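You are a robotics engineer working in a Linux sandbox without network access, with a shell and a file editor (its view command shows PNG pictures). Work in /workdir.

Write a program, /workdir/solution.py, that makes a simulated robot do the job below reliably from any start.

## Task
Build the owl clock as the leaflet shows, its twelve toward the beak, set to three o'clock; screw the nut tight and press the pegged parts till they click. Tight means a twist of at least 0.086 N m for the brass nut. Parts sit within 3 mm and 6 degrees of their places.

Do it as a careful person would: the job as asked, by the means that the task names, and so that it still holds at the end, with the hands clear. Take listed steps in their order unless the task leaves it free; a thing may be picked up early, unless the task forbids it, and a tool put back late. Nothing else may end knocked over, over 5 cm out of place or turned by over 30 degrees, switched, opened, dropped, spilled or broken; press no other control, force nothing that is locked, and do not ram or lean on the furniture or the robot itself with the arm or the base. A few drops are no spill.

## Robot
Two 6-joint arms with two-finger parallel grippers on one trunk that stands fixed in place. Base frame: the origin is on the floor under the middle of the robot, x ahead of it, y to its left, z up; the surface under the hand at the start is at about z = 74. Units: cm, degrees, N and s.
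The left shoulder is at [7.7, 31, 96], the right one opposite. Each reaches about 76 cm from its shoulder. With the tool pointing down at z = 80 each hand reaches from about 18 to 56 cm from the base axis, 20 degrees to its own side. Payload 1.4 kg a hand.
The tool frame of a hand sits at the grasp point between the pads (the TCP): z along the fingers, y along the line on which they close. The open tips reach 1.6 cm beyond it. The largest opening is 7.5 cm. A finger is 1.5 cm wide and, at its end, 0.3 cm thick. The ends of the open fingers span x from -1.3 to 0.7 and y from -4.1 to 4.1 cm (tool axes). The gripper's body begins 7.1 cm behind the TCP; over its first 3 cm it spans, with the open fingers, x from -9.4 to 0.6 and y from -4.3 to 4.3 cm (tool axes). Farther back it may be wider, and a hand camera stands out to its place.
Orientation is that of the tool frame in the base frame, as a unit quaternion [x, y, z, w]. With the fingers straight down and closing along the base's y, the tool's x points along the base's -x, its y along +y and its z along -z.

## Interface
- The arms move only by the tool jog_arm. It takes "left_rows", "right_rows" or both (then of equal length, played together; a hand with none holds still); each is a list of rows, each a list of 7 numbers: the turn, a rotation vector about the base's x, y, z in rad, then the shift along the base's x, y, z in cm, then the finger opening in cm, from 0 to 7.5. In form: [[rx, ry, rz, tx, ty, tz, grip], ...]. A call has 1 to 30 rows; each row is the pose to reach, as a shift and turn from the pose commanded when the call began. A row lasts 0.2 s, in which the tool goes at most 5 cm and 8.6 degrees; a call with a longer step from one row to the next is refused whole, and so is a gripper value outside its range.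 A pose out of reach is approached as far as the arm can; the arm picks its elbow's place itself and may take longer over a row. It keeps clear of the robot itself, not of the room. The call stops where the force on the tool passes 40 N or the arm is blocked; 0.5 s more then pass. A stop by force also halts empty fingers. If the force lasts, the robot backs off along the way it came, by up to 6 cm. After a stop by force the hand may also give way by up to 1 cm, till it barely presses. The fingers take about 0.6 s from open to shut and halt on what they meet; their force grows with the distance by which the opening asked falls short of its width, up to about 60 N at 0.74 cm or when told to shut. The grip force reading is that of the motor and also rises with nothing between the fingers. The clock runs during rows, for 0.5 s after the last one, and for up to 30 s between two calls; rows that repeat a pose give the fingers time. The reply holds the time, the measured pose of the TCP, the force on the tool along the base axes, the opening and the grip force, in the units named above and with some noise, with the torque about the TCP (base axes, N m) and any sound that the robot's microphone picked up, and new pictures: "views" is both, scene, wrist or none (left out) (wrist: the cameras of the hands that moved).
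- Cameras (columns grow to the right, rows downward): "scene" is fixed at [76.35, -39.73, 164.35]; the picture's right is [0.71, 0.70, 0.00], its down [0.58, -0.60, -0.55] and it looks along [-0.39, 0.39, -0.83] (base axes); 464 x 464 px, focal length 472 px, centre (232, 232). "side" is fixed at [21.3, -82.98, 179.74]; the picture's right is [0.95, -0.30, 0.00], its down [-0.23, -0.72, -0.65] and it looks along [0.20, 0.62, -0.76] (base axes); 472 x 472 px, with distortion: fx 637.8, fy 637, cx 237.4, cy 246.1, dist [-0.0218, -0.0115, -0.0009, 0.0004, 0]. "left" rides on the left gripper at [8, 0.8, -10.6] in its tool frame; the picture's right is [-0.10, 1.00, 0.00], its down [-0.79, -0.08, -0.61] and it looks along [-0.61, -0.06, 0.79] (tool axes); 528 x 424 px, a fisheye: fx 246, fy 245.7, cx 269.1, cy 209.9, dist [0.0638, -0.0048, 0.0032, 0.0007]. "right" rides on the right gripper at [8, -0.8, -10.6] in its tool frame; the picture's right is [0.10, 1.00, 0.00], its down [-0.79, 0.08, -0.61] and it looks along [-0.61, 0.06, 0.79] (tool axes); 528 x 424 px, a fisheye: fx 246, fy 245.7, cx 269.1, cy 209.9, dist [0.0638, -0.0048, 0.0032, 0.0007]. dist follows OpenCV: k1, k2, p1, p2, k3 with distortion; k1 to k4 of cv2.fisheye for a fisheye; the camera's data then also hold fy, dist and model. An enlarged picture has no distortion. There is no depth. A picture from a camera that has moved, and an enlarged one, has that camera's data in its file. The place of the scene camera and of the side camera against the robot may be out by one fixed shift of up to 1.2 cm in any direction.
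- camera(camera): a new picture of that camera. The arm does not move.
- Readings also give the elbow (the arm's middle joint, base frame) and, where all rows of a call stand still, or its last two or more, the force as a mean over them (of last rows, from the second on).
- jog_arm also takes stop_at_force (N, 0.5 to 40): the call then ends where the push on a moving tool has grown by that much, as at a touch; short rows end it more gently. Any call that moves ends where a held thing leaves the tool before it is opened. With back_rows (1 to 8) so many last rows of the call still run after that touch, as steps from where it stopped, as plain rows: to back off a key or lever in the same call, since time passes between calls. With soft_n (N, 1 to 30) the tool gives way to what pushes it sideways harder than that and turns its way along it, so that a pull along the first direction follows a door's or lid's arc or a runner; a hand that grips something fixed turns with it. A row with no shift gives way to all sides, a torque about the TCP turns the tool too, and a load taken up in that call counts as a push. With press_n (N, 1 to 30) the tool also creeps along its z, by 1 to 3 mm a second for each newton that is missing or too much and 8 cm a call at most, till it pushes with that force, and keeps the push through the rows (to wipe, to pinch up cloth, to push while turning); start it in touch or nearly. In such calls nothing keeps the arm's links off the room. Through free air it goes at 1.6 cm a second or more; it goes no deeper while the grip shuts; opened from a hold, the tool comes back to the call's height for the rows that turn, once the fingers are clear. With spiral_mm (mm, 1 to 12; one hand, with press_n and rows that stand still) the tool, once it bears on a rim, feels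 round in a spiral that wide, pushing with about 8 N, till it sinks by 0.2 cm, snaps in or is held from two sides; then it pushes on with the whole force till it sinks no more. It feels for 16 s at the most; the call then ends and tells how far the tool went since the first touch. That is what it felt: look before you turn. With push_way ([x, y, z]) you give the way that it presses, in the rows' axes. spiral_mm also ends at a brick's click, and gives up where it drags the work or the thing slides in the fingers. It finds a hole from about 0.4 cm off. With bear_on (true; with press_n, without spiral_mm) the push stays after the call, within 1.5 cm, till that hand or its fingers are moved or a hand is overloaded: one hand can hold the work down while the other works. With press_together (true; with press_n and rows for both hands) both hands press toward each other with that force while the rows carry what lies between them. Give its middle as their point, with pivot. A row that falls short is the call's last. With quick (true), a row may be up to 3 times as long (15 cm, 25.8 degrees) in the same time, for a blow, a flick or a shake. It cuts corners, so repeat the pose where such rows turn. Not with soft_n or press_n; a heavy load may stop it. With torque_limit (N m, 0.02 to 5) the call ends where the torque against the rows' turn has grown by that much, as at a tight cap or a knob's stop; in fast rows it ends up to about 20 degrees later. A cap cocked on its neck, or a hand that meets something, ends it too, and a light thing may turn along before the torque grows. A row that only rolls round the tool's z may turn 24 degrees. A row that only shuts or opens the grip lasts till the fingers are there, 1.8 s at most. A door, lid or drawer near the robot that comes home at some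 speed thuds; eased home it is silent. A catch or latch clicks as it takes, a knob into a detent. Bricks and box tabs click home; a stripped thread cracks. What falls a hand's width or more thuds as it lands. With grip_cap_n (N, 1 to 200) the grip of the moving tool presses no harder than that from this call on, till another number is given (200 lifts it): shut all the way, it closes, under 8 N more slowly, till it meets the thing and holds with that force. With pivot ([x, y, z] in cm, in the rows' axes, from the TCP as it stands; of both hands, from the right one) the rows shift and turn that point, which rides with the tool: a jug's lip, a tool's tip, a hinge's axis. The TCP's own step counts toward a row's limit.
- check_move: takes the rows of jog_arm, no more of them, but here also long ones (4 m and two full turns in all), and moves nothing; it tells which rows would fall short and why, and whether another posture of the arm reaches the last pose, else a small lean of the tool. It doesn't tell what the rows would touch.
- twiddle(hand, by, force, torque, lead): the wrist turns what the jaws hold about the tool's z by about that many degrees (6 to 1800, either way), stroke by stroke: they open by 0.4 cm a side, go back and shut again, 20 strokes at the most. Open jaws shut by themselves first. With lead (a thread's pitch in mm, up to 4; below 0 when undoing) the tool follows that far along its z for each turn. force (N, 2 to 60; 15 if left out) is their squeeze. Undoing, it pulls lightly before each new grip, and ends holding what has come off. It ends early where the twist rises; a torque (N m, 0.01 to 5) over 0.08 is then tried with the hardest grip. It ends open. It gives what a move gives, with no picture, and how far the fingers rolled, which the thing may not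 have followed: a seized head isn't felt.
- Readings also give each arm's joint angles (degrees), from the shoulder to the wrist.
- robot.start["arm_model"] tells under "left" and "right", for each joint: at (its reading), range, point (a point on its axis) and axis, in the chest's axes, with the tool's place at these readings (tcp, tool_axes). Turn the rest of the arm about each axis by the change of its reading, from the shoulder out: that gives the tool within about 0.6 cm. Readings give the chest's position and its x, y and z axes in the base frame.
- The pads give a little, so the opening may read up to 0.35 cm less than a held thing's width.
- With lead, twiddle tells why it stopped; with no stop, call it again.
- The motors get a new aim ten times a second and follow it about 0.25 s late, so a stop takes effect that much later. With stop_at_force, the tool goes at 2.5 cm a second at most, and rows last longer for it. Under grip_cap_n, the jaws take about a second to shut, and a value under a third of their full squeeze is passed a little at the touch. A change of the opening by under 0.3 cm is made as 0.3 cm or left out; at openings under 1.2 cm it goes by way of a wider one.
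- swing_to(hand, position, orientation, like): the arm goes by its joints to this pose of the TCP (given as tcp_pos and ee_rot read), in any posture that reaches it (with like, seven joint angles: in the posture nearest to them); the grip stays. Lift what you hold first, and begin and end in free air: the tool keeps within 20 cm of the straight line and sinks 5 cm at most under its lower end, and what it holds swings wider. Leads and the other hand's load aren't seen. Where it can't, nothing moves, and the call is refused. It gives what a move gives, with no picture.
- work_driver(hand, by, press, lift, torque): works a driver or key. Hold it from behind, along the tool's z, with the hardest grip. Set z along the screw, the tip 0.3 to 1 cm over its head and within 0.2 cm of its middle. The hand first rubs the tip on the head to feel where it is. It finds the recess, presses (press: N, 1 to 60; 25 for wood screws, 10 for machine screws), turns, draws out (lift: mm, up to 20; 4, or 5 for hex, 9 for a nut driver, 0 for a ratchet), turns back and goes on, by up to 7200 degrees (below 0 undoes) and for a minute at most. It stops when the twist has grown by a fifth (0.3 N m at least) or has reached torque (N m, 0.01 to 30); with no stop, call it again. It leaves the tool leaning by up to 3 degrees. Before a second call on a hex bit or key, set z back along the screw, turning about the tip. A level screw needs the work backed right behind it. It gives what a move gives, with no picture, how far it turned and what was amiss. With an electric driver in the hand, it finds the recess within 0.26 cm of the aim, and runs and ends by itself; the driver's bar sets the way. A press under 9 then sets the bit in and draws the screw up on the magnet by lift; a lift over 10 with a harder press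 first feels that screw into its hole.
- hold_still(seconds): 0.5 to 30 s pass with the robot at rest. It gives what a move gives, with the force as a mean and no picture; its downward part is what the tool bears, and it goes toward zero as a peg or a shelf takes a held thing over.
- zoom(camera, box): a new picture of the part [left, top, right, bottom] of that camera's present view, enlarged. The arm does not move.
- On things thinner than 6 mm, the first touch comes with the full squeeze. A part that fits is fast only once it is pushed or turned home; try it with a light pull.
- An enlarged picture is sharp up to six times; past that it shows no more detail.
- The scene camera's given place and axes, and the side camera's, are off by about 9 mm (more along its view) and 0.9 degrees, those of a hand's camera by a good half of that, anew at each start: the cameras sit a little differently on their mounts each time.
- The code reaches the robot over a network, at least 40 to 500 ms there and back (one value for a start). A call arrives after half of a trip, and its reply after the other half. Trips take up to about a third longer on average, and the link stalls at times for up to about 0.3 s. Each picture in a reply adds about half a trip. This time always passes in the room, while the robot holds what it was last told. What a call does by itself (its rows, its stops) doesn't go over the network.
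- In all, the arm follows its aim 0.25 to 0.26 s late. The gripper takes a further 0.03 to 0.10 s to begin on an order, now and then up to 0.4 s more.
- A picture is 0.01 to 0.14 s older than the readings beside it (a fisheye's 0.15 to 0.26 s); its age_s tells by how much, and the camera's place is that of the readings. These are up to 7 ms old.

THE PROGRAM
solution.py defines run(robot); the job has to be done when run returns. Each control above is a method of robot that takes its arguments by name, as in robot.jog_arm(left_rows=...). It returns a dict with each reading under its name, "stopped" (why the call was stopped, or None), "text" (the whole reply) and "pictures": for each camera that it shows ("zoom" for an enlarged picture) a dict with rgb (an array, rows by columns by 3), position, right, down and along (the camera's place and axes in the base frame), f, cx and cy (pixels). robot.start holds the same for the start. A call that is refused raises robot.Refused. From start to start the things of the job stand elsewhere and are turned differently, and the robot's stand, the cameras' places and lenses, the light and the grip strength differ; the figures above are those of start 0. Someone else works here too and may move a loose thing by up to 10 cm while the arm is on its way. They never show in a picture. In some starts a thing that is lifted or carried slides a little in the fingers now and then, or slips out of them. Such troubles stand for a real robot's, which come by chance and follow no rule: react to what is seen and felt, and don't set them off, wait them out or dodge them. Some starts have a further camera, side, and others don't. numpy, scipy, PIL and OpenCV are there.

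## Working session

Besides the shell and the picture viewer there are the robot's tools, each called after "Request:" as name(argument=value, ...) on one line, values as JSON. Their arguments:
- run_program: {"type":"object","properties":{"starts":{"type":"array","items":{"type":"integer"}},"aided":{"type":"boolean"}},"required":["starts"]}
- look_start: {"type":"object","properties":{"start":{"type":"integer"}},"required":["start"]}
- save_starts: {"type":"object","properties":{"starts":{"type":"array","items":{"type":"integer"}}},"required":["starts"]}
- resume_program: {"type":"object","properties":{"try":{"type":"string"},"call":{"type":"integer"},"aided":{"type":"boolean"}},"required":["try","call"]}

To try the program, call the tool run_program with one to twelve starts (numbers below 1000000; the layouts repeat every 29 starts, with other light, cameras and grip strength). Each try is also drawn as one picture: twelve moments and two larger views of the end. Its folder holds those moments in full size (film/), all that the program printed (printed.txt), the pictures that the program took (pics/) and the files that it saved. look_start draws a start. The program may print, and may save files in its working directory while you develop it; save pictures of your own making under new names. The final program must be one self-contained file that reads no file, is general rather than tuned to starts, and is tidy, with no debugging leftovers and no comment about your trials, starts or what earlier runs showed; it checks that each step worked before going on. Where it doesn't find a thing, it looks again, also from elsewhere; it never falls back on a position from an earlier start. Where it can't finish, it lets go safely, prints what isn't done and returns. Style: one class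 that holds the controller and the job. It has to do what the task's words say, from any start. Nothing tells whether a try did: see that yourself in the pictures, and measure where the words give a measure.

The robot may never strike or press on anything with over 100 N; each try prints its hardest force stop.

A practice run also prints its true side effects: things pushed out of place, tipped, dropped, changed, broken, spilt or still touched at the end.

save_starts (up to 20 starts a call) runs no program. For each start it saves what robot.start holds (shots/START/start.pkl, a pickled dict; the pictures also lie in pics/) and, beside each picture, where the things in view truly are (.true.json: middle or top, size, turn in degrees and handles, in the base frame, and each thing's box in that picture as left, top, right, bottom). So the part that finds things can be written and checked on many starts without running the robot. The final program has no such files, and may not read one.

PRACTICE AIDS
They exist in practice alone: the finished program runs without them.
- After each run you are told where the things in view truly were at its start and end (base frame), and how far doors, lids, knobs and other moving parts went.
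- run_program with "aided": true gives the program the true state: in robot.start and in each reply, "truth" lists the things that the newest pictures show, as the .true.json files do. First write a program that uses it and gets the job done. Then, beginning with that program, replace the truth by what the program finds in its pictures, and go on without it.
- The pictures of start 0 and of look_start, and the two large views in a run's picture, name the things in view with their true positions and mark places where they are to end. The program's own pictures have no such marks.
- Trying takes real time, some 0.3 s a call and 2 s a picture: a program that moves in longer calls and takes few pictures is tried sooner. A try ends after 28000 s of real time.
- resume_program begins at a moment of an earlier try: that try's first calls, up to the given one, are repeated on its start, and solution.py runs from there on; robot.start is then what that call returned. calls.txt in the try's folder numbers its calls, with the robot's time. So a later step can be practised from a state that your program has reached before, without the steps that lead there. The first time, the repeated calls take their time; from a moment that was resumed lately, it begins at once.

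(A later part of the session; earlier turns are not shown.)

```bash
cd /workdir && cat src/f_finding.py src/h_job.py
```

```text
    # -------------------------------------------------------------- finding the things

    def viewpoint(self, arm, target, back, height, turn=0., lean=8 * DEG):
        """The pose at a height that stands back from a target, or as near to that as the arm gets."""
        away, heading = target[:2] - arm.shoulder[:2], bearing(arm.shoulder, target) + turn
        for distance in np.arange(max(np.linalg.norm(away) - back, 25), 24, -1.):
            T = upright(*(arm.shoulder[:2] + distance * unit(away)), height, heading, lean)
            if self.room(arm, T) > .3:
                break
        return T

    @staticmethod
    def overviews(arm):
        """Poses from which the arm's half of the table shows: its middle, near, far and far middle part."""
        side = np.sign(arm.shoulder[1])
        views = (33, 10, 99, 20, 22), (27, 32, 99, 0, 20), (47, 32, 97, 0, 28), (46, 12, 96, 20, 26)
        return [upright(x, 10 + side * y, z, -side * yaw * DEG, lean * DEG) for x, y, z, yaw, lean in views]

    def go_to_view(self, arm, view, height=0.):
        """Takes the hand to a pose from which to look, or as far toward it as the arm gets."""
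        with going_on():
            self.travel(arm, view, height)

    def look_at(self, arm, thing, span=0.):
        """Measures a thing in an enlarged picture. A wide search also checks the movement's tab."""
        picture = self.snap(arm, self.bounds(thing, 1 + span))
        fit = self.measure(arm, picture, thing, span)
        if fit and thing.kind == 'movement' and span > 1.5:
            self.mind_tab(arm, picture, thing)
        return fit

    def look_at_board(self, arm):
        """Measures the board from where the hand is, also where it has been moved."""
        picture = self.snap(arm)
        fit = self.board and self.measure(arm, picture, self.board)
        if fit and fit.score > .62:
            return fit
        found = find_board(top_view(picture, self.camera(arm), self.hand_screens(arm)))
        if found is None:
            return fit
        if self.board is None:
            self.board = self.add_thing('board', found)
            self.loosen(self.board, 4)
        log('  board sought', fit and fit.score, six(inverse(self.place(self.board)) @ found))
        return self.measure(arm, picture, self.board, 1.4, found) or fit

    def seek_board(self, arm):
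        """Looks for the board from higher and higher up."""
        views = [self.viewpoint(arm, self.place(self.board)[:3, 3], 6, 91, 0, 16 * DEG)] if self.board else []
        for view in views + self.overviews(arm):
            self.go_to_view(arm, view)
            if self.look_at_board(arm):
                return
        raise RuntimeError('the owl board is not to be seen')

    def calibrate_arm(self, arm):
        """Learns the arm's errors by looking at the board in postures like those of the work."""
        for back, z, turn, lean in ((4, 90, 0, 12), (2, 85, -50, 0), (2, 85, 50, 0), (4, 86, 0, 28),
                                    (4, 84, 95, 0), (4, 84, -95, 0), (8, 81, 10, 8)):
            middle = apply(self.place(self.board), [0, 4, 0])
            self.go_to_view(arm, self.viewpoint(arm, middle, back, z, turn * DEG, lean * DEG))
            if not self.look_at_board(arm):
                self.seek_board(arm)

    def missing(self, kind):
        return sum(job.kind == kind for job in self.steps) > len(self.named(kind))

    def forget(self, part):
        self.things = [thing for thing in self.things if thing is not part]
        for job in self.steps:
            if job.part is part:
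                job.part = None

    def scan(self, arm, near=None, radius=16):
        """Looks over the table from where the hand is and takes in the parts that are missing.

        Within a radius of the place near, a part may also lie on or against other things.
        """
        picture = self.snap(arm)
        self.measure(arm, picture, self.board, 1.)
        back, eye = inverse(self.camera(arm)), self.camera(arm)[:3, 3]
        known = [(thing.model[4 * (thing is self.board):], back @ self.place(thing), 0) for thing in self.lying()]
        blobs = find_blobs(top_view(picture, self.camera(arm), self.hand_screens(arm) + known))
        for blob in sorted(blobs, key=lambda blob: (not blob.free, np.linalg.norm(blob.middle - eye))):
            stray = near is not None and np.linalg.norm((blob.middle - near)[:2]) < radius
            if not stray:
                blob.kinds = [kind for kind in blob.kinds if blob.free and .55 < blob.area / LOOKS[kind][1] < 1.7]
            if np.linalg.norm(blob.middle - eye) < 56 and any(map(self.missing, blob.kinds)):
                self.identify(arm, blob, stray)

    def identify(self, arm, blob, stray):
        """Takes an enlarged picture of a blob and adds the part whose model fits it best."""
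        def spot_at(z):
            return blob.middle + (camera[:3, 3] - blob.middle) * (z - TABLE) / (camera[2, 3] - blob.middle[2])

        picture = self.snap(arm, blob.middle + stack(circle(np.sqrt(blob.area) * .7 + 2 + 2 * stray), 0))
        camera, screens = self.camera(arm), self.hand_screens(arm)
        local = apply(inverse(self.place(self.board)), spot_at(TABLE + 1.2))
        outside = min((plate.planes @ [*local[:2], .6, 1]).max() for plate in self.board.model[:4])
        on = self.board if outside < 0 else None
        rests = [(TABLE + 1.2 * bool(on), True)]
        if stray:
            rests += [(rests[0][0] + rise, False) for rise in (.5, 1.6)]
        fits = []
        for kind, (z, level) in itertools.product(blob.kinds, rests):
            model = MODELS[kind]
            guess = inverse(camera) @ flat(*(spot_at(z)[:2] - middle_of(model)), z)
            turns = [0.] if kind in ROUND else np.arange(0, 360, 8) * DEG
            start = search_plane(picture, model, guess, 1.4 + stray, turns, screens)
            spread = np.r_[.5, .5, (.2, .01, .01) if level else (.5, .15, .15), 1e-3 if kind in ROUND else .15]
            fit = fit_edges(picture, model, start, np.diag(spread ** 2), screens, None, NEAR if level else FAR)
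            fits.append((fit.score + .12 * level, fit.score, kind, z, level, camera @ fit.pose))
        _, score, kind, z, level, found = max(fits, key=lambda fit: fit[0])
        log('blob', blob.middle[:2], round(blob.area, 1), stray, kind, round(float(score), 2), level, six(found))
        if (score > .6 and self.missing(kind)
                and all(np.linalg.norm((self.place(other) - found)[:2, 3]) > 2.3 for other in self.named(kind))):
            part = self.add_thing(kind, flat(*found[:2, 3], z if level else found[2, 3], yaw_of(found)), on)
            if not level:
                self.tilt(part, found)
            if not self.measure(arm, picture, part, .4):
                self.forget(part)
            elif kind == 'movement':
                self.mind_tab(arm, picture, part)

    def survey(self):
        """Calibrates each arm and camera, and finds the board and the parts."""
        for arm in self.arms[::-1]:
            views = self.overviews(arm)
            self.go_to_view(arm, views[0], 90)
            self.calibrate_camera(arm)
            if not self.look_at_board(arm):
                self.seek_board(arm)
            self.calibrate_arm(arm)
            for view in views[1:3]:
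                self.go_to_view(arm, view)
                self.scan(arm)
        for kind in LOOKS:
            self.seek(kind)

    def seek(self, kind, near=None):
        """Looks for the missing parts of a kind: round the place near if given, then everywhere."""
        views = []
        if near is not None:
            views = [(self.working, self.viewpoint(self.working, near, back, z, turn * DEG, lean * DEG))
                     for back, z, turn, lean in ((6, 92, 0, 12), (14, 94, 25, 24), (0, 90, -30, 16))]
        for arm in sorted(self.arms, key=lambda arm: arm is not self.working):
            views += [(arm, view) for view in self.overviews(arm)[::-1]]
        looks = [(arm, view, near, 16) for arm, view in views]
        looks += [(arm, flat(2, 5, -4) @ view @ spin(2, 15 * DEG), self.place(self.board)[:3, 3], 60)
                  for arm, view in views[:-9:-1]]
        for arm, view, middle, radius in looks:
            if not self.missing(kind):
                return
            arm.grip = 7.5
            self.go_to_view(arm, view)
            self.scan(arm, middle, radius)
        if self.missing(kind):
            raise RuntimeError(f'no {kind} is to be seen')

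    # -------------------------------------------------------------- the job

    def bring(self, job):
        """Makes the next move with a part for a step. Returns whether it has come onto its peg."""
        self.seek(job.kind, self.lost_at)
        plan = min((self.plan(job, part) for part in self.named(job.kind) if not part.done), key=lambda plan: plan.cost)
        log('plan', job.kind, plan.arm.hand, plan.grasp.lean / DEG, plan.cost, six(self.place(plan.part))[[0, 1, 5]],
            plan.spot is not None and six(plan.spot)[[0, 1, 5]])
        if not np.isfinite(plan.cost):
            if any(np.isfinite(self.placing_costs(arm, job, plan.part)[0]).any() for arm in self.arms):
                self.drag(plan.part)
            else:
                self.shift_board()
            return False
        job.tried.append((plan.arm, plan.grasp))
        self.pick(plan.arm, plan.part, plan.grasp)
        if plan.spot is not None:
            self.lay_down(plan.arm, plan.spot)
            return False
        self.clicked = False
        self.thread_on(plan.arm, job, plan.turn)
        job.part = plan.part
        self.slide_down(plan.arm, job)
        if job.clicks and not self.clicked:
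            self.set_grip(plan.arm, 0, grip_cap_n=FIRM_GRIP)
            self.press_home(plan.arm, (5, 9, 13, 17, 21, 25)[:4 if job.kind in POINTERS else 6])
        if not (self.clicked or self.is_on_peg(plan.arm, job)):
            job.part = None
            raise InterruptedError(f'the {job.kind} has not gone onto its peg')
        if job.kind != 'nut':
            self.let_go(plan.arm, self.board)
            self.rise(plan.arm, 3)
        return True

    def find_on_seat(self, job):
        """Checks a step's part from where the hand is, and if need be from other sides."""
        arm = self.working
        for turn in (None, -40, 40):
            if turn:
                arm.grip = 7.5
                self.go_to_view(arm, self.viewpoint(arm, self.goal_of(job)[:3, 3], 3, 85, turn * DEG))
            seat = self.check_seat(arm, job)
            if seat:
                return seat
        return None

    def true_up(self, job):
        """Takes a part that is still loose on its peg and turns it till it points the right way."""
        costs = [self.placing_costs(arm, job, job.part)[0] for arm in self.arms]
        index, best = np.unravel_index(np.argmin(costs), np.shape(costs))
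        arm = self.arms[index]
        self.take(arm, job.part, GRASPS[job.kind][best])
        for _ in range(4):
            turn = wrap(yaw_of(self.goal_of(job)) - yaw_of(self.place(job.part)))
            log('true up', turn / DEG, rel(self, job.kind))
            if abs(turn) < DEG:
                break
            self.turn_held(arm, turn, 0, .5)
            self.measure_held(arm)
        self.relax(arm)
        self.let_go(arm, self.board)
        self.rise(arm, 3)

    def make_fast(self, job):
        """Sees to it that a part on its peg has clicked home, sits low and points the right way."""
        if job.kind == 'face':
            self.named('movement')[0].model = SHAFT_ABOVE_FACE
        if job.kind == 'nut':
            return self.screw_nut(job)
        for attempt in range(6):
            seat, loose = self.find_on_seat(job), job.clicks and not self.clicked
            if not seat and not (loose and attempt == 0 and job.kind in POINTERS):
                self.lose(job.part, 'is not on its peg')
            if seat and (loose or not job.clicks) and abs(seat.turn) > (2 + .6 * attempt) * DEG:
                self.true_up(job)
            elif loose or seat.height > .25 and job.kind in TOPS:
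                self.press_from_above(job)
            elif seat.height < .25:
                if abs(seat.turn) > 6 * DEG:
                    self.flaws.append(f'the {job.kind} has clicked home {abs(seat.turn) / DEG:.0f} degrees askew')
                return
        raise RuntimeError(f'the {job.kind} does not go home')

    def tick_off(self, job):
        """Marks a step as done. A clock hand is from now on taken to be centred on the shaft."""
        part = job.part
        part.done, part.z = True, job.place[2, 3]
        if job.kind in POINTERS:
            seat = flat(*self.goal_of(job)[:3, 3], yaw_of(self.place(part)))
            self.put(part, seat, self.named('movement')[0], .008)
            self.spread[part.slots[2:4], part.slots[2:4]] += [(2 * DEG) ** 2, .04 ** 2]

    def install(self, job):
        """Does one step of the leaflet, and goes on after setbacks."""
        for _ in range(14):
            with going_on():
                self.empty_hand()
                if job.part or self.bring(job):
                    self.make_fast(job)
                    return self.tick_off(job)
        raise RuntimeError(f'the {job.kind} cannot be put in its place')

    def prepare_board(self):
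        for _ in range(4):
            with going_on():
                return self.shift_board()

    def withdraw(self):
        """Lets go of what is held, and takes the hand away from the work."""
        for _ in range(3):
            with contextlib.suppress(InterruptedError, RuntimeError, self.robot.Refused):
                self.empty_hand()
                return self.park(self.working)

    def build(self):
        try:
            self.survey()
            self.prepare_board()
            for job in self.steps:
                self.install(job)
            print(', but '.join(['The owl clock is built', *self.flaws]) + '.')
        except (InterruptedError, RuntimeError, self.robot.Refused) as reason:
            left = [job.kind for job in self.steps if not (job.part and job.part.done)]
            print(f'Giving up: {reason}. Not done: {", ".join(left)}.')
        self.withdraw()


def run(robot):
    OwlClockBuilder(robot).build()
```

```bash
cd /workdir && cat src/g_handling.py
```

```text
    # -------------------------------------------------------------- taking and laying down

    def lose(self, part, reason):
        if part is not self.board:
            self.lost_at = self.place(part)[:3, 3]
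            self.forget(part)
        raise InterruptedError(f'the {part.kind} {reason}')

    def reach_for(self, arm, part, tool, height):
        """Brings the tool down from a height to a pose that is given in a part's frame, correcting by sight."""
        planned = self.place(part)
        self.travel(arm, raised(planned @ tool, 5))
        if part.on or part is self.board:
            self.look_at_board(arm)
        if not self.look_at(arm, part, 1.8):
            self.lose(part, 'is not where it was')
        change = step_between(planned, self.place(part))
        if np.linalg.norm(change[:2]) > 1.2 or abs(change[5]) > 12 * DEG:
            raise InterruptedError(f'the {part.kind} lies a little elsewhere')
        self.approach(arm, self.place(part) @ tool, height)
        if not (self.look_at(arm, part) or self.look_at(arm, part, 1.)):
            self.lose(part, 'has gone from under the hand')
        self.come_down(arm, self.place(part) @ tool, height)

    def hold(self, arm, part):
        part.taken = part.in_hand = inverse(self.tool(arm)) @ self.place(part)
        part.width, part.slid, arm.holds = arm.gap, False, part

    def take(self, arm, part, grasp):
        """Shuts the fingers on a part with a grasp."""
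        goal, heights = self.place(part) @ grasp.tool, self.relief(part, .5)
        *wide, narrow = self.openings(part, grasp)
        free = (gap for gap in wide if self.clearance(heights, goal, self.hand_points(arm, gap)) > .05)
        arm.grip = next(free, narrow)
        self.reach_for(arm, part, grasp.tool, grasp.high - grasp.low + .6)
        log('gripping at', six(inverse(self.place(part) @ grasp.tool) @ self.tool(arm)))
        opening = arm.grip
        self.set_grip(arm, 0, grip_cap_n=CARRY_GRIP)
        self.loosen(part, .3)
        log('gap', arm.gap, grasp.width)
        if not -.5 < arm.gap - grasp.width < .3:
            self.set_grip(arm, opening)
            raise InterruptedError(f'the fingers have missed the {part.kind}')
        self.look_at(arm, part, .6)
        self.hold(arm, part)

    def look_at_held(self, arm, picture=None):
        if not self.measure_held(arm, picture):
            raise InterruptedError(f'the {arm.holds.kind} has slid in the fingers')

    def pick(self, arm, part, grasp):
        self.take(arm, part, grasp)
        self.rise(arm, 1.8)
        self.look_at_held(arm)
        log('lifted', six(grasp.tool @ part.taken), six(grasp.tool @ part.in_hand), SCORES[-1:])

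    def let_go(self, arm, on=None, spare=1.):
        part = arm.holds
        place = self.place(part)
        arm.holds = None
        self.put(part, place, on, .3)
        self.set_grip(arm, arm.gap + spare)

    def lay_down(self, arm, spot):
        part = arm.holds
        self.travel(arm, raised(spot @ inverse(part.in_hand), 2.5))
        self.measure_held(arm)
        self.approach(arm, spot @ inverse(part.in_hand), .8)
        self.dip(arm, self.place(part)[2, 3] - TABLE + .2)
        self.let_go(arm)
        part.z = TABLE
        self.rise(arm, 3)
        if not self.look_at(arm, part, 1.2):
            self.lose(part, 'is not where it was laid down')

    def put_aside(self, arm):
        """Lays the held part on the nearest free spot that the hand reaches."""
        part = arm.holds
        grasp = Record(tool=inverse(part.in_hand), width=part.width)
        spots = self.free_spots(part, np.arange(0, 360, 20) * DEG)
        maps = [self.relief(part, margin) for margin in (.3, .9)]
        costs = self.grasp_costs(arm, [grasp], spots, maps, 1.1)[:, 0]
        costs += np.linalg.norm((spots - self.place(part))[:, :2, 3], axis=1) / 15
        self.lay_down(arm, spots[costs.argmin()])

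    def drag(self, part):
        """Draws a part that no grasp reaches along the table with the fingertips."""
        plan = self.plan_drag(part)
        arm, touch = plan.arm, plan.touch
        arm.grip = touch.width
        self.reach_for(arm, part, touch.tool, 1.6)
        self.push(arm, 4)
        path = self.line(arm, self.tool(arm), plan.spot @ touch.tool)
        self.glide(arm, [q + self.strain(arm, 4, q) for q in path], speed=1.)
        log('dragged', arm.hand, touch.cost, six(self.place(part)), six(self.tool(arm) @ inverse(touch.tool)), force(self, arm))
        self.put(part, self.tool(arm) @ inverse(touch.tool))
        part.z = TABLE
        self.relax(arm)
        self.rise(arm, 4)
        if not self.look_at(arm, part, 1.8):
            self.lose(part, 'has not kept up with the fingertips')

    def shift_board(self):
        """Where pegs lie out of reach, takes the board by its frame and slides it a little."""
        plan = self.plan_board_shift()
        if plan is None:
            return
        arm, tool = plan.arm, plan.grasp.tool
        self.take(arm, self.board, plan.grasp)
        try:
            self.shift(arm, plan.spot @ tool, 1.)
            lag = step_between(self.place(self.board), plan.spot)
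            self.shift(arm, nudge(plan.spot, lag * [1, 1, 0, 0, 0, 1]) @ tool, 1.)
            log('board shifted', lag / UNITS, step_between(self.place(self.board), plan.spot) / UNITS)
            self.relax(arm)
        finally:
            self.let_go(arm)
            self.board.z = TABLE
        self.seek_board(arm)

    def empty_hand(self):
        """After a setback, gets rid of what the working hand holds, or takes note that it is gone."""
        arm = self.working
        part = arm.holds
        if part is None:
            return
        if any(part is job.part for job in self.steps):
            self.let_go(arm, self.board)
            self.rise(arm, 3)
        elif arm.gap < part.width - .35:
            self.lost_at, arm.holds = self.place(part)[:3, 3], None
            self.forget(part)
        else:
            self.put_aside(arm)

    # -------------------------------------------------------------- fitting a part

    def shaft_marks(self):
        """The things that show where the shaft is: the movement, and the hands that sit on it."""
        return [thing for kind in ('movement', *POINTERS) for thing in self.named(kind) if thing.done]

    def look_at_work(self, arm, job):
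        """Measures the board, the held part and, if it is to go on the shaft, what shows of that."""
        part, before = arm.holds, self.goal_of(job)
        if not self.look_at_board(arm):
            self.rise(arm, 3)
            self.seek_board(arm)
            return False
        goal = self.goal_of(job)
        picture = self.snap(arm, np.vstack([self.bounds(part, 1), apply(goal, stack(circle(2.5), 0))]))
        self.look_at_held(arm, picture)
        for thing in self.shaft_marks() if job.top > 6 else [self.board]:
            self.measure(arm, picture, thing)
            note('mark', thing.kind, SCORES[-1], FITS[0].step / UNITS, self.state[thing.slots], (self.goal_of(job) - goal)[:3, 3])
        tips = apply(inverse(part.in_hand), self.hand_points(arm, arm.gap))[:, 2].min()
        if tips < -.03 or part.slid and job.kind in POINTERS + ('cap',):
            raise InterruptedError(f'the {job.kind} has slid in the fingers')
        note('look', SCORES[-3:], six(inverse(part.taken) @ part.in_hand))
        return np.linalg.norm((goal - before)[:2, 3]) < 1

    def mouth(self, job, turn):
        """The part's pose where it just meets its peg or shaft."""
        return raised(self.goal_of(job) @ flat(yaw=turn), job.top - job.place[2, 3])

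    def depth(self, arm, job):
        """How far the held part has passed the top of its peg or shaft."""
        return (self.mouth(job, 0) - self.place(arm.holds))[2, 3]

    def tool_for(self, arm, place):
        """The tool's pose with the held part at a place, tilted a little if the arm would be too stretched."""
        outward = flat(*place[:3, 3], bearing(arm.shoulder, place[:3, 3]))
        tools = outward @ spin(1, np.linspace(0, -3, 13) * DEG) @ inverse(outward) @ place @ inverse(arm.holds.in_hand)
        return next((tool for tool in tools if self.solve(arm, tool)[1] > 1.2), tools[-1])

    def come_over_peg(self, arm, job, turn):
        """Carries the held part to 2 cm above its peg."""
        for _ in range(4):
            tool = self.tool_for(arm, self.mouth(job, turn))
            if min(self.room(arm, raised(tool, height)) for height in (job.place[2, 3] - job.top, 2)) < -.04:
                break
            self.travel(arm, raised(tool, 2))
            if self.look_at_work(arm, job):
                return
        raise InterruptedError(f'the {job.kind} cannot be put in as it is held')

    def thread_on(self, arm, job, turn):
        """Lowers the held part over its peg or shaft. Each miss tells where the peg is not."""
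        def catches(offsets):
            distances = np.linalg.norm(OFFSETS - offsets[..., None, :], axis=-1)
            return 1 / (1 + (distances / job.slack) ** 6)

        self.come_over_peg(arm, job, turn)
        along = flat(yaw=self.heading(self.tool(arm)))[:2, :2]
        belief = (1 + (((OFFSETS @ along + [.02, 0]) / [.08, .045]) ** 2).sum(1) / 4) ** -3
        for _ in range(9):
            chances = catches(OFFSETS) @ belief
            for count in range(12):
                aim = flat(*OFFSETS[chances.argmax()]) @ self.mouth(job, turn)
                self.approach(arm, self.tool_for(arm, aim), HOVER)
                if count == 0 and not self.look_at_work(arm, job):
                    self.come_over_peg(arm, job, turn)
                    continue
                landing = self.landing(arm, self.mouth(job, turn), arm.holds.in_hand)
                if catches(landing) @ belief > chances.max() * (.85 - .05 * count):
                    break
            else:
                raise InterruptedError('the hand does not settle over the peg')
            self.dip(arm, .7 - self.depth(arm, job))
            if self.depth(arm, job) < job.sunk + .08 and not self.clicked:
                self.push(arm, 4)
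            log('dip', job.kind, _, count, landing @ along, 0, self.depth(arm, job))
            if self.depth(arm, job) > job.sunk or self.clicked:
                return
            belief = belief * (1 - .85 * catches(landing))
        raise InterruptedError(f'the {job.kind} does not find its peg')

    def slide_down(self, arm, job):
        """Slides a part that is on its peg down till it is near its seat or held up."""
        for attempt in range(2 if job.clicks else 6):
            left = (self.goal_of(job) - self.place(arm.holds))[:3, 3]
            if self.clicked or -left[2] < job.stop:
                break
            beyond = min(.5, .3 * attempt + (-.05 if job.kind == 'face' else .3))
            self.shift(arm, pose(left - [0, 0, beyond]) @ self.tool(arm), speed=.4)
            log('slid', (self.goal_of(job) - self.place(arm.holds))[:3, 3])

    def is_on_peg(self, arm, job):
        """Whether a part that has not clicked, and may have slid in the fingers, sits well down on its peg."""
        self.measure_held(arm)
        self.look_at_board(arm)
        aside = np.linalg.norm((self.place(arm.holds) - self.goal_of(job))[:2, 3])
        least = job.sunk if job.clicks else job.top - job.place[2, 3] - job.stop - .45
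        log('on peg?', job.kind, SCORES[-1], aside, self.depth(arm, job), least)
        return aside < .7 and self.depth(arm, job) > least

    def press_home(self, arm, forces):
        """Presses harder and harder till it clicks."""
        for newtons in forces:
            if self.clicked:
                break
            self.push(arm, newtons)
            log('push', newtons, force(self, arm), self.tool(arm)[2, 3])
            if self.cut_short:
                break
        self.relax(arm)

    def press_from_above(self, job):
        """Presses a part that sits on its peg with the fingertips.

        They come down on an arc that leads toward the shoulder, so they straddle the shaft across that way.
        """
        part, (top, gap) = job.part, TOPS[job.kind]
        here, touches = self.place(part), touch_table(0, 0, top, gap)
        on_shaft = job.kind in POINTERS + ('movement',)
        maps = [self.relief(part, margin) for margin in (.1, .4)] if job.top < 6 else []
        costs = [self.grasp_costs(arm, touches, here[None], maps, 0)[0]
                 + [(touch.lean / DEG / 12) ** 2
                    + 6 * on_shaft * abs(np.sin(yaw_of(here) + touch.heading - bearing(arm.shoulder, here[:3, 3])))
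                    for touch in touches] for arm in self.arms]
        index, best = np.unravel_index(np.argmin(costs), np.shape(costs))
        arm, tool = self.arms[index], touches[best].tool
        height = max(.6, (SHAFT_TOP if on_shaft else job.top) + .4 - part.z - top)
        arm.grip = gap
        self.travel(arm, raised(here @ tool, height + 2.4))
        if not self.look_at_board(arm):
            self.seek_board(arm)
            self.travel(arm, raised(self.place(part) @ tool, height + 2.4))
        self.approach(arm, self.place(part) @ tool, height)
        self.come_down(arm, self.place(part) @ tool, height, .1)
        self.press_home(arm, (6, 12, 17, 22, 26, 30, 34) if job.clicks else (4, 8))
        self.rise(arm, height + 2.4)

    def check_seat(self, arm, job):
        """Looks at a part on its peg. Returns how high above its seat it sits and how far it is turned."""
        part = job.part
        if not self.look_at_board(arm):
            self.seek_board(arm)
        picture = self.snap(arm, self.bounds(part, 1.5))
        if job.top > 6:
            self.measure(arm, picture, self.named('movement')[0])
        goal = self.goal_of(job)
        seat = flat(*goal[:2, 3], self.place(part)[2, 3], yaw_of(self.place(part)))
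        spread = np.diag([.035, .035, .3, .01, .01, 1e-3 if part.kind in ROUND else .1]) ** 2
        guess, screens = inverse(self.camera(arm)) @ seat, self.screens(arm, part)
        turns = [0.] if part.kind in ROUND else np.arange(-8, 9) * 4 * DEG
        model = [body for body in part.model if body.lines != 'hole' or part.kind == 'nut']
        starts = (guess, inverse(self.camera(arm)) @ flat(*goal[:3, 3], yaw_of(seat)),
                  search_plane(picture, model, guess, .5, turns, screens))
        fit = max((fit_edges(picture, model, guess, spread, screens, start, FAR) for start in starts),
                  key=lambda fit: fit.score)
        log('seat', job.kind, fit.score, fit.step / UNITS, part.z - job.place[2, 3], rel(self, job.kind))
        telling = fit.good[fit.edges.body == TWELVE_MARK].sum() if part.kind == 'face' else fit.count
        if fit.score < .5 or telling < 14 or np.linalg.norm(fit.step[:2]) > .25:
            return None
        found = nudge(seat, fit.step)
        self.put(part, flat(*found[:3, 3], yaw_of(found)), self.board, .05)
        turn = 0. if part.kind in ROUND else wrap(yaw_of(found) - yaw_of(goal))
        return Record(height=(found - goal)[2, 3], turn=turn)

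    # -------------------------------------------------------------- the nut

    @staticmethod
    def heading(tool):
        return np.arctan2(-tool[0, 1], tool[1, 1])

    def plan_strokes(self, place):
        """The arm, the lean and the two headings between which the nut can be turned farthest."""
        plans = []
        for arm, lean in itertools.product(self.arms, LEANS):
            outward = bearing(arm.shoulder, place[:3, 3])
            headings = outward + np.arange(110, -111, -5) * DEG
            tool = tool_on_part(Record(x=0, y=0, heading=0, low=NUT_HOLD, high=.7), lean)
            tools = pose(place[:3, 3]) @ spin(2, headings) @ tool
            free = np.minimum(self.room(arm, tools), self.room(arm, raised(tools, 2.5))) > .2
            runs = [[heading for _, heading in run]
                    for fits, run in itertools.groupby(zip(free, headings), lambda pair: pair[0]) if fits]
            longest = max(runs, key=len, default=[outward])
            plans.append(Record(arm=arm, lean=lean, tool=tool, outward=outward, start=longest[0], end=longest[-1]))
        return max(plans, key=lambda plan: plan.start - plan.end - 3 * plan.lean)

    def turn_to(self, strokes, heading):
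        """The angle by which the hand has to turn to a heading within the strokes' range."""
        return heading - strokes.outward - wrap(self.heading(self.tool(strokes.arm)) - strokes.outward)

    def swing_round(self, arm, tool, centre, angle):
        """The joints' path that turns a tool pose by an angle about the vertical through a centre."""
        return [self.joints_for(arm, pose(centre) @ flat(yaw=turn) @ pose(-centre) @ tool)
                for turn in np.linspace(0, angle, int(abs(angle) / (6 * DEG)) + 2)]

    def turn_held(self, arm, angle, force, speed):
        """Turns the held part about its own axis while pressing it down. Returns how far it went."""
        before = self.tool(arm)
        path = self.swing_round(arm, before, self.place(arm.holds)[:3, 3], angle)
        self.glide(arm, [q + self.strain(arm, force, q) for q in path], speed)
        return wrap(self.heading(self.tool(arm)) - self.heading(before) - angle / 2) + angle / 2

    def retake_nut(self, job, strokes, heading, grip):
        """Turns the open hand to a heading above the nut, looks at it and takes it anew."""
        def goal():
            return flat(*self.goal_of(job)[:2, 3], self.place(nut)[2, 3], heading) @ strokes.tool

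        arm, nut = strokes.arm, job.part
        above, arm.grip = raised(self.tool(arm), 1.8), 4.4
        if np.linalg.norm((goal() - above)[:2, 3]) > 2:
            self.travel(arm, raised(goal(), 3))
        else:
            self.glide(arm, self.swing_round(arm, above, self.place(nut)[:3, 3], self.turn_to(strokes, heading)))
        self.approach(arm, goal(), 1.2)
        expected = nut.z
        if not self.check_seat(arm, job):
            self.find_on_seat(job) or self.lose(nut, 'is not on the shaft')
            raise InterruptedError('the nut did not show from the hand')
        nut.z = max(job.place[2, 3], expected + .4 * (nut.z - expected))
        if np.linalg.norm(self.landing(arm, goal())) > 1.:
            raise InterruptedError('the nut is no longer under the hand')
        self.come_down(arm, goal(), 1.2, deep=nut.z + NUT_HOLD - job.place[2, 3] - .13)
        log('retake', nut.z, six(inverse(goal()) @ self.tool(arm)), rel(self, 'face'))
        self.set_grip(arm, 0, grip_cap_n=grip)
        self.put(nut, flat(*self.goal_of(job)[:2, 3], self.place(nut)[2, 3]), self.board, .05)
        self.hold(arm, nut)

    def stroke(self, job, strokes):
        """Turns the nut through one stroke, near its seat in short turns. Returns whether it is tight.

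        The twist that is read includes the joints' friction, so it is set against that of earlier turns.
        """
        arm, nut, seat = strokes.arm, job.part, job.place[2, 3]
        height, firm = min(self.place(nut)[2, 3] - TABLE - seat, NUT_RUN), 0
        for _ in range(30):
            left = self.turn_to(strokes, strokes.end)
            if firm == 2 or left > -5 * DEG:
                break
            far = (height - .07) / NUT_PITCH * 2 * np.pi
            angle = max(left, -5 * DEG if firm else min(-far, -15 * DEG))
            turned = self.turn_held(arm, angle, force=3 if height > .45 else 1, speed=3 if far > 1 else 1)
            height += turned / (2 * np.pi) * NUT_PITCH
            self.twists.append(self.reply[arm.hand + '_ft_torque'][2])
            firm = firm + 1 if height < .15 and self.twists[-1] > np.percentile(self.twists, 40) + NUT_TWIST else 0
            log('turned', round(height, 3), angle / DEG, self.twists[-1], firm, rel(self, 'nut'))
        self.relax(arm)
        self.let_go(arm, self.board, 2.)
        nut.z = seat + max(0, height)
        return firm == 2

    def slacken_nut(self, job, strokes):
        self.retake_nut(job, strokes, strokes.end, FIRM_GRIP)
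        self.turn_held(strokes.arm, min(110 * DEG, strokes.start - strokes.end), 0, 1)
        self.relax(strokes.arm)
        self.let_go(strokes.arm, self.board, 2.)
        self.rise(strokes.arm, 3)

    def screw_nut(self, job):
        """Screws the nut down stroke by stroke, and sees to it that the face under it stays true.

        The fingers slip on the nut before the thread takes harm.
        """
        strokes = self.plan_strokes(self.goal_of(job))
        face = next(step for step in self.steps if step.kind == 'face')
        arm, grip, seat = strokes.arm, NUT_GRIP, job.place[2, 3]
        for _ in range(int(20 * np.pi / (strokes.start - strokes.end + .1)) + 8):
            if arm.holds is None:
                self.retake_nut(job, strokes, strokes.start, grip)
            tight = self.stroke(job, strokes)
            if job.part.z <= seat:
                grip = min(grip + 5, FIRM_GRIP)
            if job.part.z > seat + .15:
                continue
            self.rise(arm, 3)
            found = self.find_on_seat(face)
            if found and abs(found.turn) > (4.5 if tight else 2.5) * DEG:
                if tight:
                    self.slacken_nut(job, strokes)
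                self.true_up(face)
            elif tight:
                return
        raise RuntimeError('the nut does not get tight')
```

```bash
cd /workdir && cat lg.py && python lg.py 034_start43 760 860 | cut -c1-230 && cat dev.py | head -150
```

```text
import sys,re
d,a,b=sys.argv[1],int(sys.argv[2]),int(sys.argv[3]);pat=sys.argv[4] if len(sys.argv)>4 else '.'
last=None
for l in open(f'runs/{d}/log.txt'):
    m=re.match(r'\[(\d+)\]',l)
    if m and a<=int(m[1])<=b and re.search(pat,l):
        s=re.sub(r'; the commanded pose.*','',re.sub(r' +',' ',l.strip())).replace('[ ','[').replace('hand out of reach, approached as far as the arm can','OOR')
        s=re.sub(r'\[\(\[.*','',s) if ' seat ' not in s else re.sub(r'\[\(\[.*\), \(','(',s)
        key=re.sub(r'[\d.-]+','',s)
        if key!=last or 'jog_arm' not in s:print(s[:170])
        last=key
[760] seat face 0.94 [-0.05 0.04 0.01 -0.01 -0.13 -0.14] 0.06 [([0.07, 0.05, 2.8, 1.0], 0)]
[760] DONE 11 nut 
[760] CHECKPOINT step11
[760] plan hour left 8.0 1.59 [34.93 45.94 -17.28] False
[768] gripping at [0.09 -0.17 0.09 0.1 0.11 -0.02]
[769] gap 1.44 1.57
[772] lifted [0.01 0.12 0.08 0.03 -0.21 0.51] [0.01 0.15 0.06 0.39 -0.26 0.53] [(0.13, 14)]
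[782] dip hour 0 2 [-0.09 0.02] 0 0.56
[783] slid [0.13 -0.14 -0.78]
[784] slid [0.11 -0.16 -0.77]
[786] push 5 [2.7 -0.7 10.7] 80.56
[787] push 9 [1.1 0.1 13.4] 80.54
[788] push 13 [1. 0.4 17. ] 80.52
[789] push 17 [1.9 -0.6 22. ] 80.47
[792] on peg? hour (0.89, 154) 0.14 1.47 0.3
[796] seat hour 0.55 [0.09 -0. 0.16 -0.16 -0.28 1.08] 0.83 [([-0.01, -0.15, 4.2, -89.0], 14)]
[803] push 6 [1.2 -0.2 6.9] 80.58
[804] jog_arm None | heard: snap
[804] push 12 [2.2 -0.5 15.5] 80.42
[808] seat hour 0.59 [0.01 -0.01 -0.86 -0.09 0.04 -7.71] 1.0 [([0.1, 0.02, 4.1, -96.0], 0)]
[808] DONE 12 hour 
[808] CHECKPOINT step12
[808] plan minute left 16.0 1.35 [56.95 40.75 -28.3 ] False
[814] gripping at [-0. 0.01 0.05 0.03 -0.03 -0.14]
[815] gap 1.44 1.57
[818] lifted [0.01 0.05 0.06 -0. -0.14 -1.24] [0.01 0.09 0.04 0.69 -0.37 -1.23] [(0.98, 87)]
[828] dip minute 0 2 [-0.05 -0. ] 0 0.08
[832] dip minute 1 0 [0.07 -0.01] 0 0.64
[833] slid [-0.04 0.02 -0.07]
[835] jog_arm None | heard: snap
[835] push 5 [1.8 -0.3 9.1] 80.65
[840] seat minute 0.98 [0.03 0. 0.16 0.09 -0.03 0.04] -0.04 [([-0.07, -0.12, 5.0, 0.0], 0)]
[840] DONE 13 minute 
[840] CHECKPOINT step13
[840] plan cap left 8.0 0.09 [34.15 28. -0. ] False
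[846] gripping at [0.07 0.04 0.11 -0.04 0.07 0.16]
[847] gap 1.19 1.29
[850] lifted [0.04 -0. 0.11 -0.17 -0.1 0.07] [0.01 0.01 0.14 -0.08 -0.12 0.07] [(0.87, 34)]
[857] dip cap 0 0 [-0.07 0.01] 0 0.47
[859] push 5 [0.7 -0.4 7.6] 81.5
[860] push 9 [-0.9 1.3 12. ] 81.48
"""development wrapper: concatenates src/*.py, logs calls and fits"""
import re,glob,os,pickle,sys,time
import numpy as np
from PIL import Image
np.set_printoptions(precision=3,suppress=True,linewidth=170)
def source(): return ''.join(open(f).read() for f in sorted(glob.glob('/workdir/src/*.py')))
import linecache
_s=source();linecache.cache['owl']=(len(_s),None,_s.splitlines(True),'owl')
exec(compile(_s,'owl','exec'),globals())
NAMES={'owl wing':'wing','owl foot':'foot','owl beak':'beak','eye disc':'eye','owl pupil':'pupil','clock movement':'movement','clock face':'face','brass nut':'nut','centre cap':'cap','hour hand':'hour','minute hand':'minute','owl board':'board'}
MID=dict(wing=-.8,foot=-.35,beak=-.5,movement=.7,hour=1.38,minute=2.17,board=3.95)
def truepose(t):
    k=NAMES[t['name']];return flat(t['centre'][0],t['centre'][1],t['foot_top_z'][0],(t['yaw']-(90 if k=='hour' else 0))*DEG)@flat(0,-MID.get(k,0))
def six(T): return np.r_[T[:3,3],turn_of(T)/DEG].round(2)
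def drawfit(picture,fit,crop=True,size=400):
    im=picture['rgb'].copy();u=project(picture,apply(fit.pose,fit.edges.points));k=1.
    if crop and len(u):
        c=(u.max(0)+u.min(0))/2;s=max(40,np.ptp(u,axis=0).max()/2*1.25+10);k=size/(2*s)
        im=cv2.warpAffine(im,np.array([[k,0,-(c[0]-s)*k+(k-1)/2],[0,k,-(c[1]-s)*k+(k-1)/2]]),(size,size),flags=cv2.INTER_CUBIC);u=(u-c+s)*k
    for p,g in zip(u,fit.good):cv2.circle(im,(int(p[0]),int(p[1])),1,(0,255,0) if g else (255,0,255),-1)
    return im
class Tap:
    """counts calls; keeps last truth"""
    def __init__(s,r):s._r=r;s.start=r.start;s.Refused=r.Refused;s.n=0;s.truth=r.start.get('truth');s.log=[];s.drop=None
    def __getattr__(s,name):
        def f(**k):
            if name=='jog_arm' and s.drop:
                s.drop[0]-=1
                if s.drop[0]==0:
                    rows=k.get('left_rows') or k['right_rows'];i=int(s.drop[1]*(len(rows)-1));rows+=[list(rows[-1]) for _ in range(min(30-len(rows),max(0,i+8-len(rows))))]
                    for row in rows[i:i+4]:row[6]=min(7.5,s.drop[2]+1.5)
                    log('DROP at row',i,'of',len(rows));s.drop=None
            r=getattr(s._r,name)(**k);s.n+=1
            if r.get('truth'):s.truth=r['truth']
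            odd=[l for l in r.get('text','').splitlines() if not re.match(r'(time_s|(left|right)_[a-z_ ]+|stops so far|chest \w+):|(left|right) joints allow',l)]
            if name in('zoom','camera'):odd=[l for l in odd if 'heard' in l]
            if odd or r.get('stopped'):log('   ',name,r.get('stopped'),'|',' / '.join(odd)[:400])
            s.log.append((name,k,{a:b for a,b in r.items() if a!='pictures'}))
            return r
        return f
    def __getstate__(s):return {}
    def __setstate__(s,d):pass
SCORES=[];FITS=[None];SAVE=[True];TAP=[None]
_fit=fit_edges
def fit_edges(picture,model,*a,**k):
    f=_fit(picture,model,*a,**k);FITS[0]=f;SCORES.append((round(float(f.score),2),int(f.count)))
    if SAVE[0] and TAP[0]:
        kind=next((n for n,m in MODELS.items() if m is model),'shaft' if model is SHAFT_ABOVE_FACE else next((n+'_seat' for n,m in MODELS.items() if m[0] is model[0]),'fingers'));os.makedirs('fits',exist_ok=True)
        Image.fromarray(drawfit(picture,f)).save(f'fits/{TAP[0].n:04d}_{kind}.jpg',quality=88)
        if f.score<.6:pickle.dump(({x:y for x,y in picture.items() if x!='smooth'},kind,a,k),open(f'fits/{TAP[0].n:04d}_{kind}.pkl','wb'))
    return f
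def tap(robot):TAP[0]=Tap(robot);return TAP[0]
def checkpoint(job,name):
    d={k:v for k,v in vars(job).items() if k not in('robot','reply')};pickle.dump((d,job.robot.start,job.robot.n),open(name+'.pkl','wb'));log('CHECKPOINT',name)
def restore(cls,robot,path):
    d,start,n=pickle.load(open(path,'rb'));job=cls.__new__(cls);vars(job).update(d);job.robot=tap(robot);job.reply=robot.start;job.robot.start=start;job.robot.n=n
    for t in job.things:t.model=SHAFT_ABOVE_FACE if t.kind=='movement' and job.named('face')[0].done else MODELS[t.kind]
    return job
def log(*a):
    with open('log.txt','a') as f:print(f'[{TAP[0].n if TAP[0] else 0}]',*[np.round(x,2) if isinstance(x,(np.ndarray,float,np.floating)) else x for x in a],file=f if TAP[0] else None)
def rel(j,kind):
    "true pose of the named things in the true board frame"
    T=[t for t in j.robot.truth or [] if t['name']=='owl board']
    if not T:return None
    B=inverse(truepose(T[0]));return [(six(B@truepose(t))[[0,1,2,5]].tolist(),t['tilt']) for t in j.robot.truth if NAMES.get(t['name'])==kind and np.linalg.norm((B@truepose(t))[:2,3])<13]
def force(j,arm):return np.array(j.reply.get(arm.hand+'_mean force') or j.reply[arm.hand+'_contact_force'])
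UNITS=np.array([1,1,1,DEG,DEG,DEG])
def note(*a):
    with open('notes.txt','a') as f:print(f'[{TAP[0].n if TAP[0] else 0}]',*[np.round(x,2) if isinstance(x,(np.ndarray,float,np.floating)) else x for x in a],file=f)

_print=print
def print(*a,**k):
    if 'file' not in k and TAP[0]:log('PRINT',*a);a=(f'[{TAP[0].n}]',)+a
    _print(*a,**k)
def instrument(j):
    "checkpoints and comparisons with the truth"
    C=OwlClockBuilder;install,survey=C.install,C.survey
    def s(j):
        survey(j);T=j.robot.start.get('truth')
        if T:
            out=[]
            for t in j.things:
                P=min((truepose(x) for x in T if NAMES.get(x['name'])==t.kind),key=lambda P:np.linalg.norm((P-j.place(t))[:2,3]),default=None)
                if P is not None:out.append(f"{t.kind}:{np.linalg.norm((P-j.place(t))[:2,3]):.1f}/{0 if t.kind in ROUND else wrap(yaw_of(P)-yaw_of(j.place(t)))/DEG:.0f}")
            log('SURVEY',*out)
        checkpoint(j,'survey')
    def i(j,job):
        n=next(k for k,x in enumerate(j.steps) if x is job)
        if job.part and job.part.done:return
        install(j,job);log('DONE',n,job.kind,rel(j,job.kind));checkpoint(j,f'step{n}')
    C.install,C.survey=i,s
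def truths(j,kind):
    j.robot.camera(camera='scene');return [(t['centre'],t['yaw'],t['tilt']) for t in j.robot.truth or [] if NAMES.get(t['name'])==kind]
def dropping(j,seed,which=range(15)):
    "lets each part fall once on its way to its peg; goes on with the next step where one is given up"
    C=OwlClockBuilder;thread_on,install,seek=C.thread_on,C.install,C.seek;rng=np.random.default_rng(seed);todo=set(which)
    def t(j,arm,job,turn):
        n=next(k for k,x in enumerate(j.steps) if x is job)
        if n in todo:todo.discard(n);j.robot.drop=[1 if rng.random()<.75 else 2,rng.uniform(.2,1),arm.holds.width]
        thread_on(j,arm,job,turn)
    def s(j,kind,near=None):
        if near is not None and j.missing(kind):log('TRUTH',kind,truths(j,kind),'near',near)
        seek(j,kind,near)
    def i(j,job):
        try:install(j,job)
        except RuntimeError as e:
            print('GAVE UP',job.kind,e,truths(j,job.kind))
            if job.top>6 or job.kind=='movement':raise
    C.thread_on,C.install,C.seek=t,i,s
def final(j):
    if j.robot.start.get('truth'):
        j.robot.camera(camera='scene');print('END',{k:[x[0][2:] for x in rel(j,k) or []] for k in LOOKS})
```

```bash
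cd /workdir && for d in runs/03[0-4]_start*; do [ -f $d/log.txt ] || continue; echo "== $d"; awk '/plan hour/{f=1} f{print} /DONE 12/{f=0}' $d/log.txt | grep -E "dip|slid|push|snap|seat|DONE|SLID|PRINT|on peg" | sed -E 's/ +/ /g' | cut -c1-130; done 2>/dev/null | head -170
```

```text
== runs/030_start0
[699] dip hour 0 1 [0.05 0.02] 0.66 0.66
[700] slid [ 0.01 -0.03 -0.77]
[701] slid [ 0.02 0.02 -0.75]
[703] push 5 [-1.7 1.1 11.1] 80.55
[704] push 9 [ 2. -0.9 13.4] 80.52
[705] push 13 [ 0.4 1.3 17.6] 80.45
[706] push 17 [-0.9 0.4 21.7] 80.39
[717] push 6 [-1.4 1.7 6.5] 80.59
[718] jog_arm None | heard: snap
[718] push 12 [ 3. -1.6 16.3] 80.36
[722] seat hour 0.47 [ 0.01 -0. -0.66 -0.04 -0.06 -0.68] 0.82 [([-0.03, -0.05, 4.1, -91.0], 0)]
[725] seat hour 0.71 [ 0. 0.01 -0.76 -0.06 -0.05 -0.89] 0.82 [([-0.03, -0.05, 4.1, -91.0], 0)]
[725] DONE 12 hour [([-0.03, -0.05, 4.1, -91.0], 0)]
== runs/030_start11
[756] dip hour 0 1 [-0.01 -0.04] 0.44 0.44
[757] slid [-0.1 0.09 -0.14]
[759] push 5 [-1.9 1.7 8.7] 79.89
[760] jog_arm None | heard: snap
[760] push 9 [-3.9 3.4 11. ] 79.7
[765] seat hour 0.71 [ 0.06 -0.02 -0.03 -0.02 -0.24 0.11] 0.02 [([0.02, -0.05, 4.1, -90.0], 0)]
[765] DONE 12 hour [([0.02, -0.05, 4.1, -90.0], 0)]
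== runs/030_start5
[792] dip hour 0 3 [ 0.03 -0.03] 0.66 0.66
[793] slid [-0.12 0.01 -0.1 ]
[795] push 5 [0. 0.2 9.1] 79.9
[796] jog_arm None | heard: snap
[796] push 9 [ 1.2 -1.2 11.9] 79.76
[801] seat hour 0.68 [-0.04 0. 0.02 0.21 -0.41 0.22] 0.04 [([-0.01, 0.07, 4.1, -90.0], 0)]
[801] DONE 12 hour [([-0.01, 0.07, 4.1, -90.0], 0)]
== runs/030_start8
[737] dip hour 0 4 [-0.07 -0. ] 0.79 0.79
[738] slid [-0.06 -0.03 -0.08]
[740] push 5 [0.9 0.3 8.4] 79.83
[741] jog_arm None | heard: snap
[741] push 9 [-1.6 1.5 12.7] 79.68
[746] seat hour 0.72 [ 0.01 0. 0.01 0.15 -0.05 0.35] -0.01 [([-0.03, -0.08, 4.1, -90.0], 0)]
[746] DONE 12 hour [([-0.03, -0.08, 4.1, -90.0], 0)]
== runs/032_start30
== runs/032_start35
== runs/032_start42
[945] PRINT Setback: the hour has left the fingers.
[1003] PRINT GAVE UP hour no hour is to be seen [([43.3, 22.5, 78.6], -45.0, 0)]
[1003] PRINT Giving up: no hour is to be seen. Not done: wing, eye, pupil, hour, minute, cap.
[1005] PRINT END {'wing': [[1.2, 0.0]], 'foot': [[1.2, -1.0], [1.2, 0.0]], 'beak': [[1.2, -1.0]], 'eye': [[1.2, -158.0], [1.2, -12
== runs/032_start43
== runs/033_start30
== runs/034_start30
[743] dip hour 0 1 [-0.08 0.02] 0 0.67
[744] slid [-0.01 -0.17 -0.2 ]
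[746] push 5 [ 0.1 -0.6 7.9] 79.74
[747] push 9 [-1.1 1. 11.7] 79.6
[748] jog_arm None | heard: snap
[748] push 13 [-0.9 0.6 16.2] 79.45
[753] seat hour 0.54 [ 0.01 -0.01 0.02 0.45 0.05 0.92] 0.03 [([0.02, 0.06, 4.1, -89.0], 0)]
[753] DONE 12 hour [([0.02, 0.06, 4.1, -89.0], 0)]
== runs/034_start32
[678] dip hour 0 3 [0.04 0.03] 0 0.53
[679] slid [ 0. -0.1 -0.81]
[680] slid [ 0. -0.05 -0.82]
[682] push 5 [1.2 0. 9.4] 80.53
[683] push 9 [-0.7 0.2 12.6] 80.49
[684] push 13 [-0.9 1.2 17.4] 80.44
[685] push 17 [ 1.2 0.6 22.1] 80.39
[688] on peg? hour (0.9, 163) 0.08 1.42 0.3
[692] seat hour 0.79 [-0.06 -0. -0.65 0.15 0.08 -3.03] 0.88 [([-0.06, 0.01, 4.3, -94.0], 0)]
[705] SLID hour [ 0.04 -0.02 -0.17 -1.86 3.68 0.22] 0.66 0.79
[710] seat hour 0.77 [-0.03 -0. 0.19 0.07 0.04 0.01] 0.05 [([-0.07, 0.01, 4.3, -90.0], 0)]
[715] jog_arm None | heard: snap
[715] push 6 [0.6 0.6 8.9] 80.39
[719] seat hour 0.66 [-0.01 -0.02 -0.11 -0.03 -0.03 0.11] 0.24 [([0.03, 0.02, 4.1, -90.0], 0)]
[719] DONE 12 hour [([0.03, 0.02, 4.1, -90.0], 0)]
== runs/034_start33
[789] dip hour 0 2 [0.04 0.06] 0 0.67
[790] slid [-0.09 0. -0.11]
[792] push 5 [0.1 0.6 8.4] 79.79
[793] jog_arm None | heard: snap
[793] push 9 [-8. 4. 12.] 79.65
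[798] seat hour 0.7 [ 0.01 0.01 0.11 -0.02 -0.09 -0.16] 0.0 [([-0.06, -0.04, 4.1, -90.0], 0)]
[798] DONE 12 hour [([-0.06, -0.04, 4.1, -90.0], 0)]
== runs/034_start35
[942] dip hour 0 1 [-0.01 -0.03] 0 0.89
[943] slid [ 0.16 -0.17 -0.8 ]
[944] slid [ 0.21 -0.1 -0.79]
[946] push 5 [-0.9 -0.1 9.3] 80.55
[947] push 9 [ 0. 0.5 12.6] 80.51
[948] push 13 [-0.2 0.3 17.8] 80.45
[949] push 17 [-1. -0.4 20.9] 80.4
[952] on peg? hour (0.86, 134) 0.11 1.42 0.3
[956] seat hour 0.7 [ 0. -0.02 -0.67 0.02 -0.04 -3.87] 0.88 [([-0.09, -0.01, 4.3, -94.0], 0)]
[973] seat hour 0.7 [-0.04 0.01 -0.06 -0.1 -0.03 -0.84] 0.3 [([0.01, 0.01, 4.3, -91.0], 0)]
[980] push 6 [0.2 0.6 8.7] 80.52
[981] jog_arm None | heard: snap
[981] push 12 [ 2.2 -0.4 16.3] 80.34
[985] seat hour 0.56 [-0.01 -0.02 -0.14 -0.26 -0.06 0.57] 0.24 [([0.0, -0.09, 4.1, -91.0], 0)]
[985] DONE 12 hour [([0.0, -0.09, 4.1, -91.0], 0)]
== runs/034_start36
[801] dip hour 0 3 [-0.02 -0.03] 0 0.82
[802] slid [-0.13 -0.01 -0.07]
[804] push 5 [-1.3 0.3 7.9] 79.87
[805] jog_arm None | heard: snap
[805] push 9 [-0.9 1. 13.1] 79.73
[810] seat hour 0.7 [-0.02 -0.02 0.08 0.19 -0.26 -0.01] -0.02 [([-0.05, 0.03, 4.1, -90.0], 0)]
[810] DONE 12 hour [([-0.05, 0.03, 4.1, -90.0], 0)]
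== runs/034_start38
[749] dip hour 0 3 [-0.04 0.04] 0 0.67
[750] slid [-0.01 -0.11 -0.1 ]
[752] jog_arm None | heard: snap
[752] push 5 [1.3 0. 9.5] 79.76
[757] seat hour 0.72 [ 0. -0.01 0.01 0.16 -0.18 0.19] 0.05 [([0.01, -0.03, 4.1, -90.0], 0)]
[757] DONE 12 hour [([0.01, -0.03, 4.1, -90.0], 0)]
== runs/034_start41
== runs/034_start43
[782] dip hour 0 2 [-0.09 0.02] 0 0.56
[783] slid [ 0.13 -0.14 -0.78]
[784] slid [ 0.11 -0.16 -0.77]
[786] push 5 [ 2.7 -0.7 10.7] 80.56
[787] push 9 [ 1.1 0.1 13.4] 80.54
[788] push 13 [ 1. 0.4 17. ] 80.52
[789] push 17 [ 1.9 -0.6 22. ] 80.47
[792] on peg? hour (0.89, 154) 0.14 1.47 0.3
[796] seat hour 0.55 [ 0.09 -0. 0.16 -0.16 -0.28 1.08] 0.83 [([-0.01, -0.15, 4.2, -89.0], 14)]
[803] push 6 [ 1.2 -0.2 6.9] 80.58
[804] jog_arm None | heard: snap
[804] push 12 [ 2.2 -0.5 15.5] 80.42
[808] seat hour 0.59 [ 0.01 -0.01 -0.86 -0.09 0.04 -7.71] 1.0 [([0.1, 0.02, 4.1, -96.0], 0)]
[808] DONE 12 hour [([0.1, 0.02, 4.1, -96.0], 0)]
```

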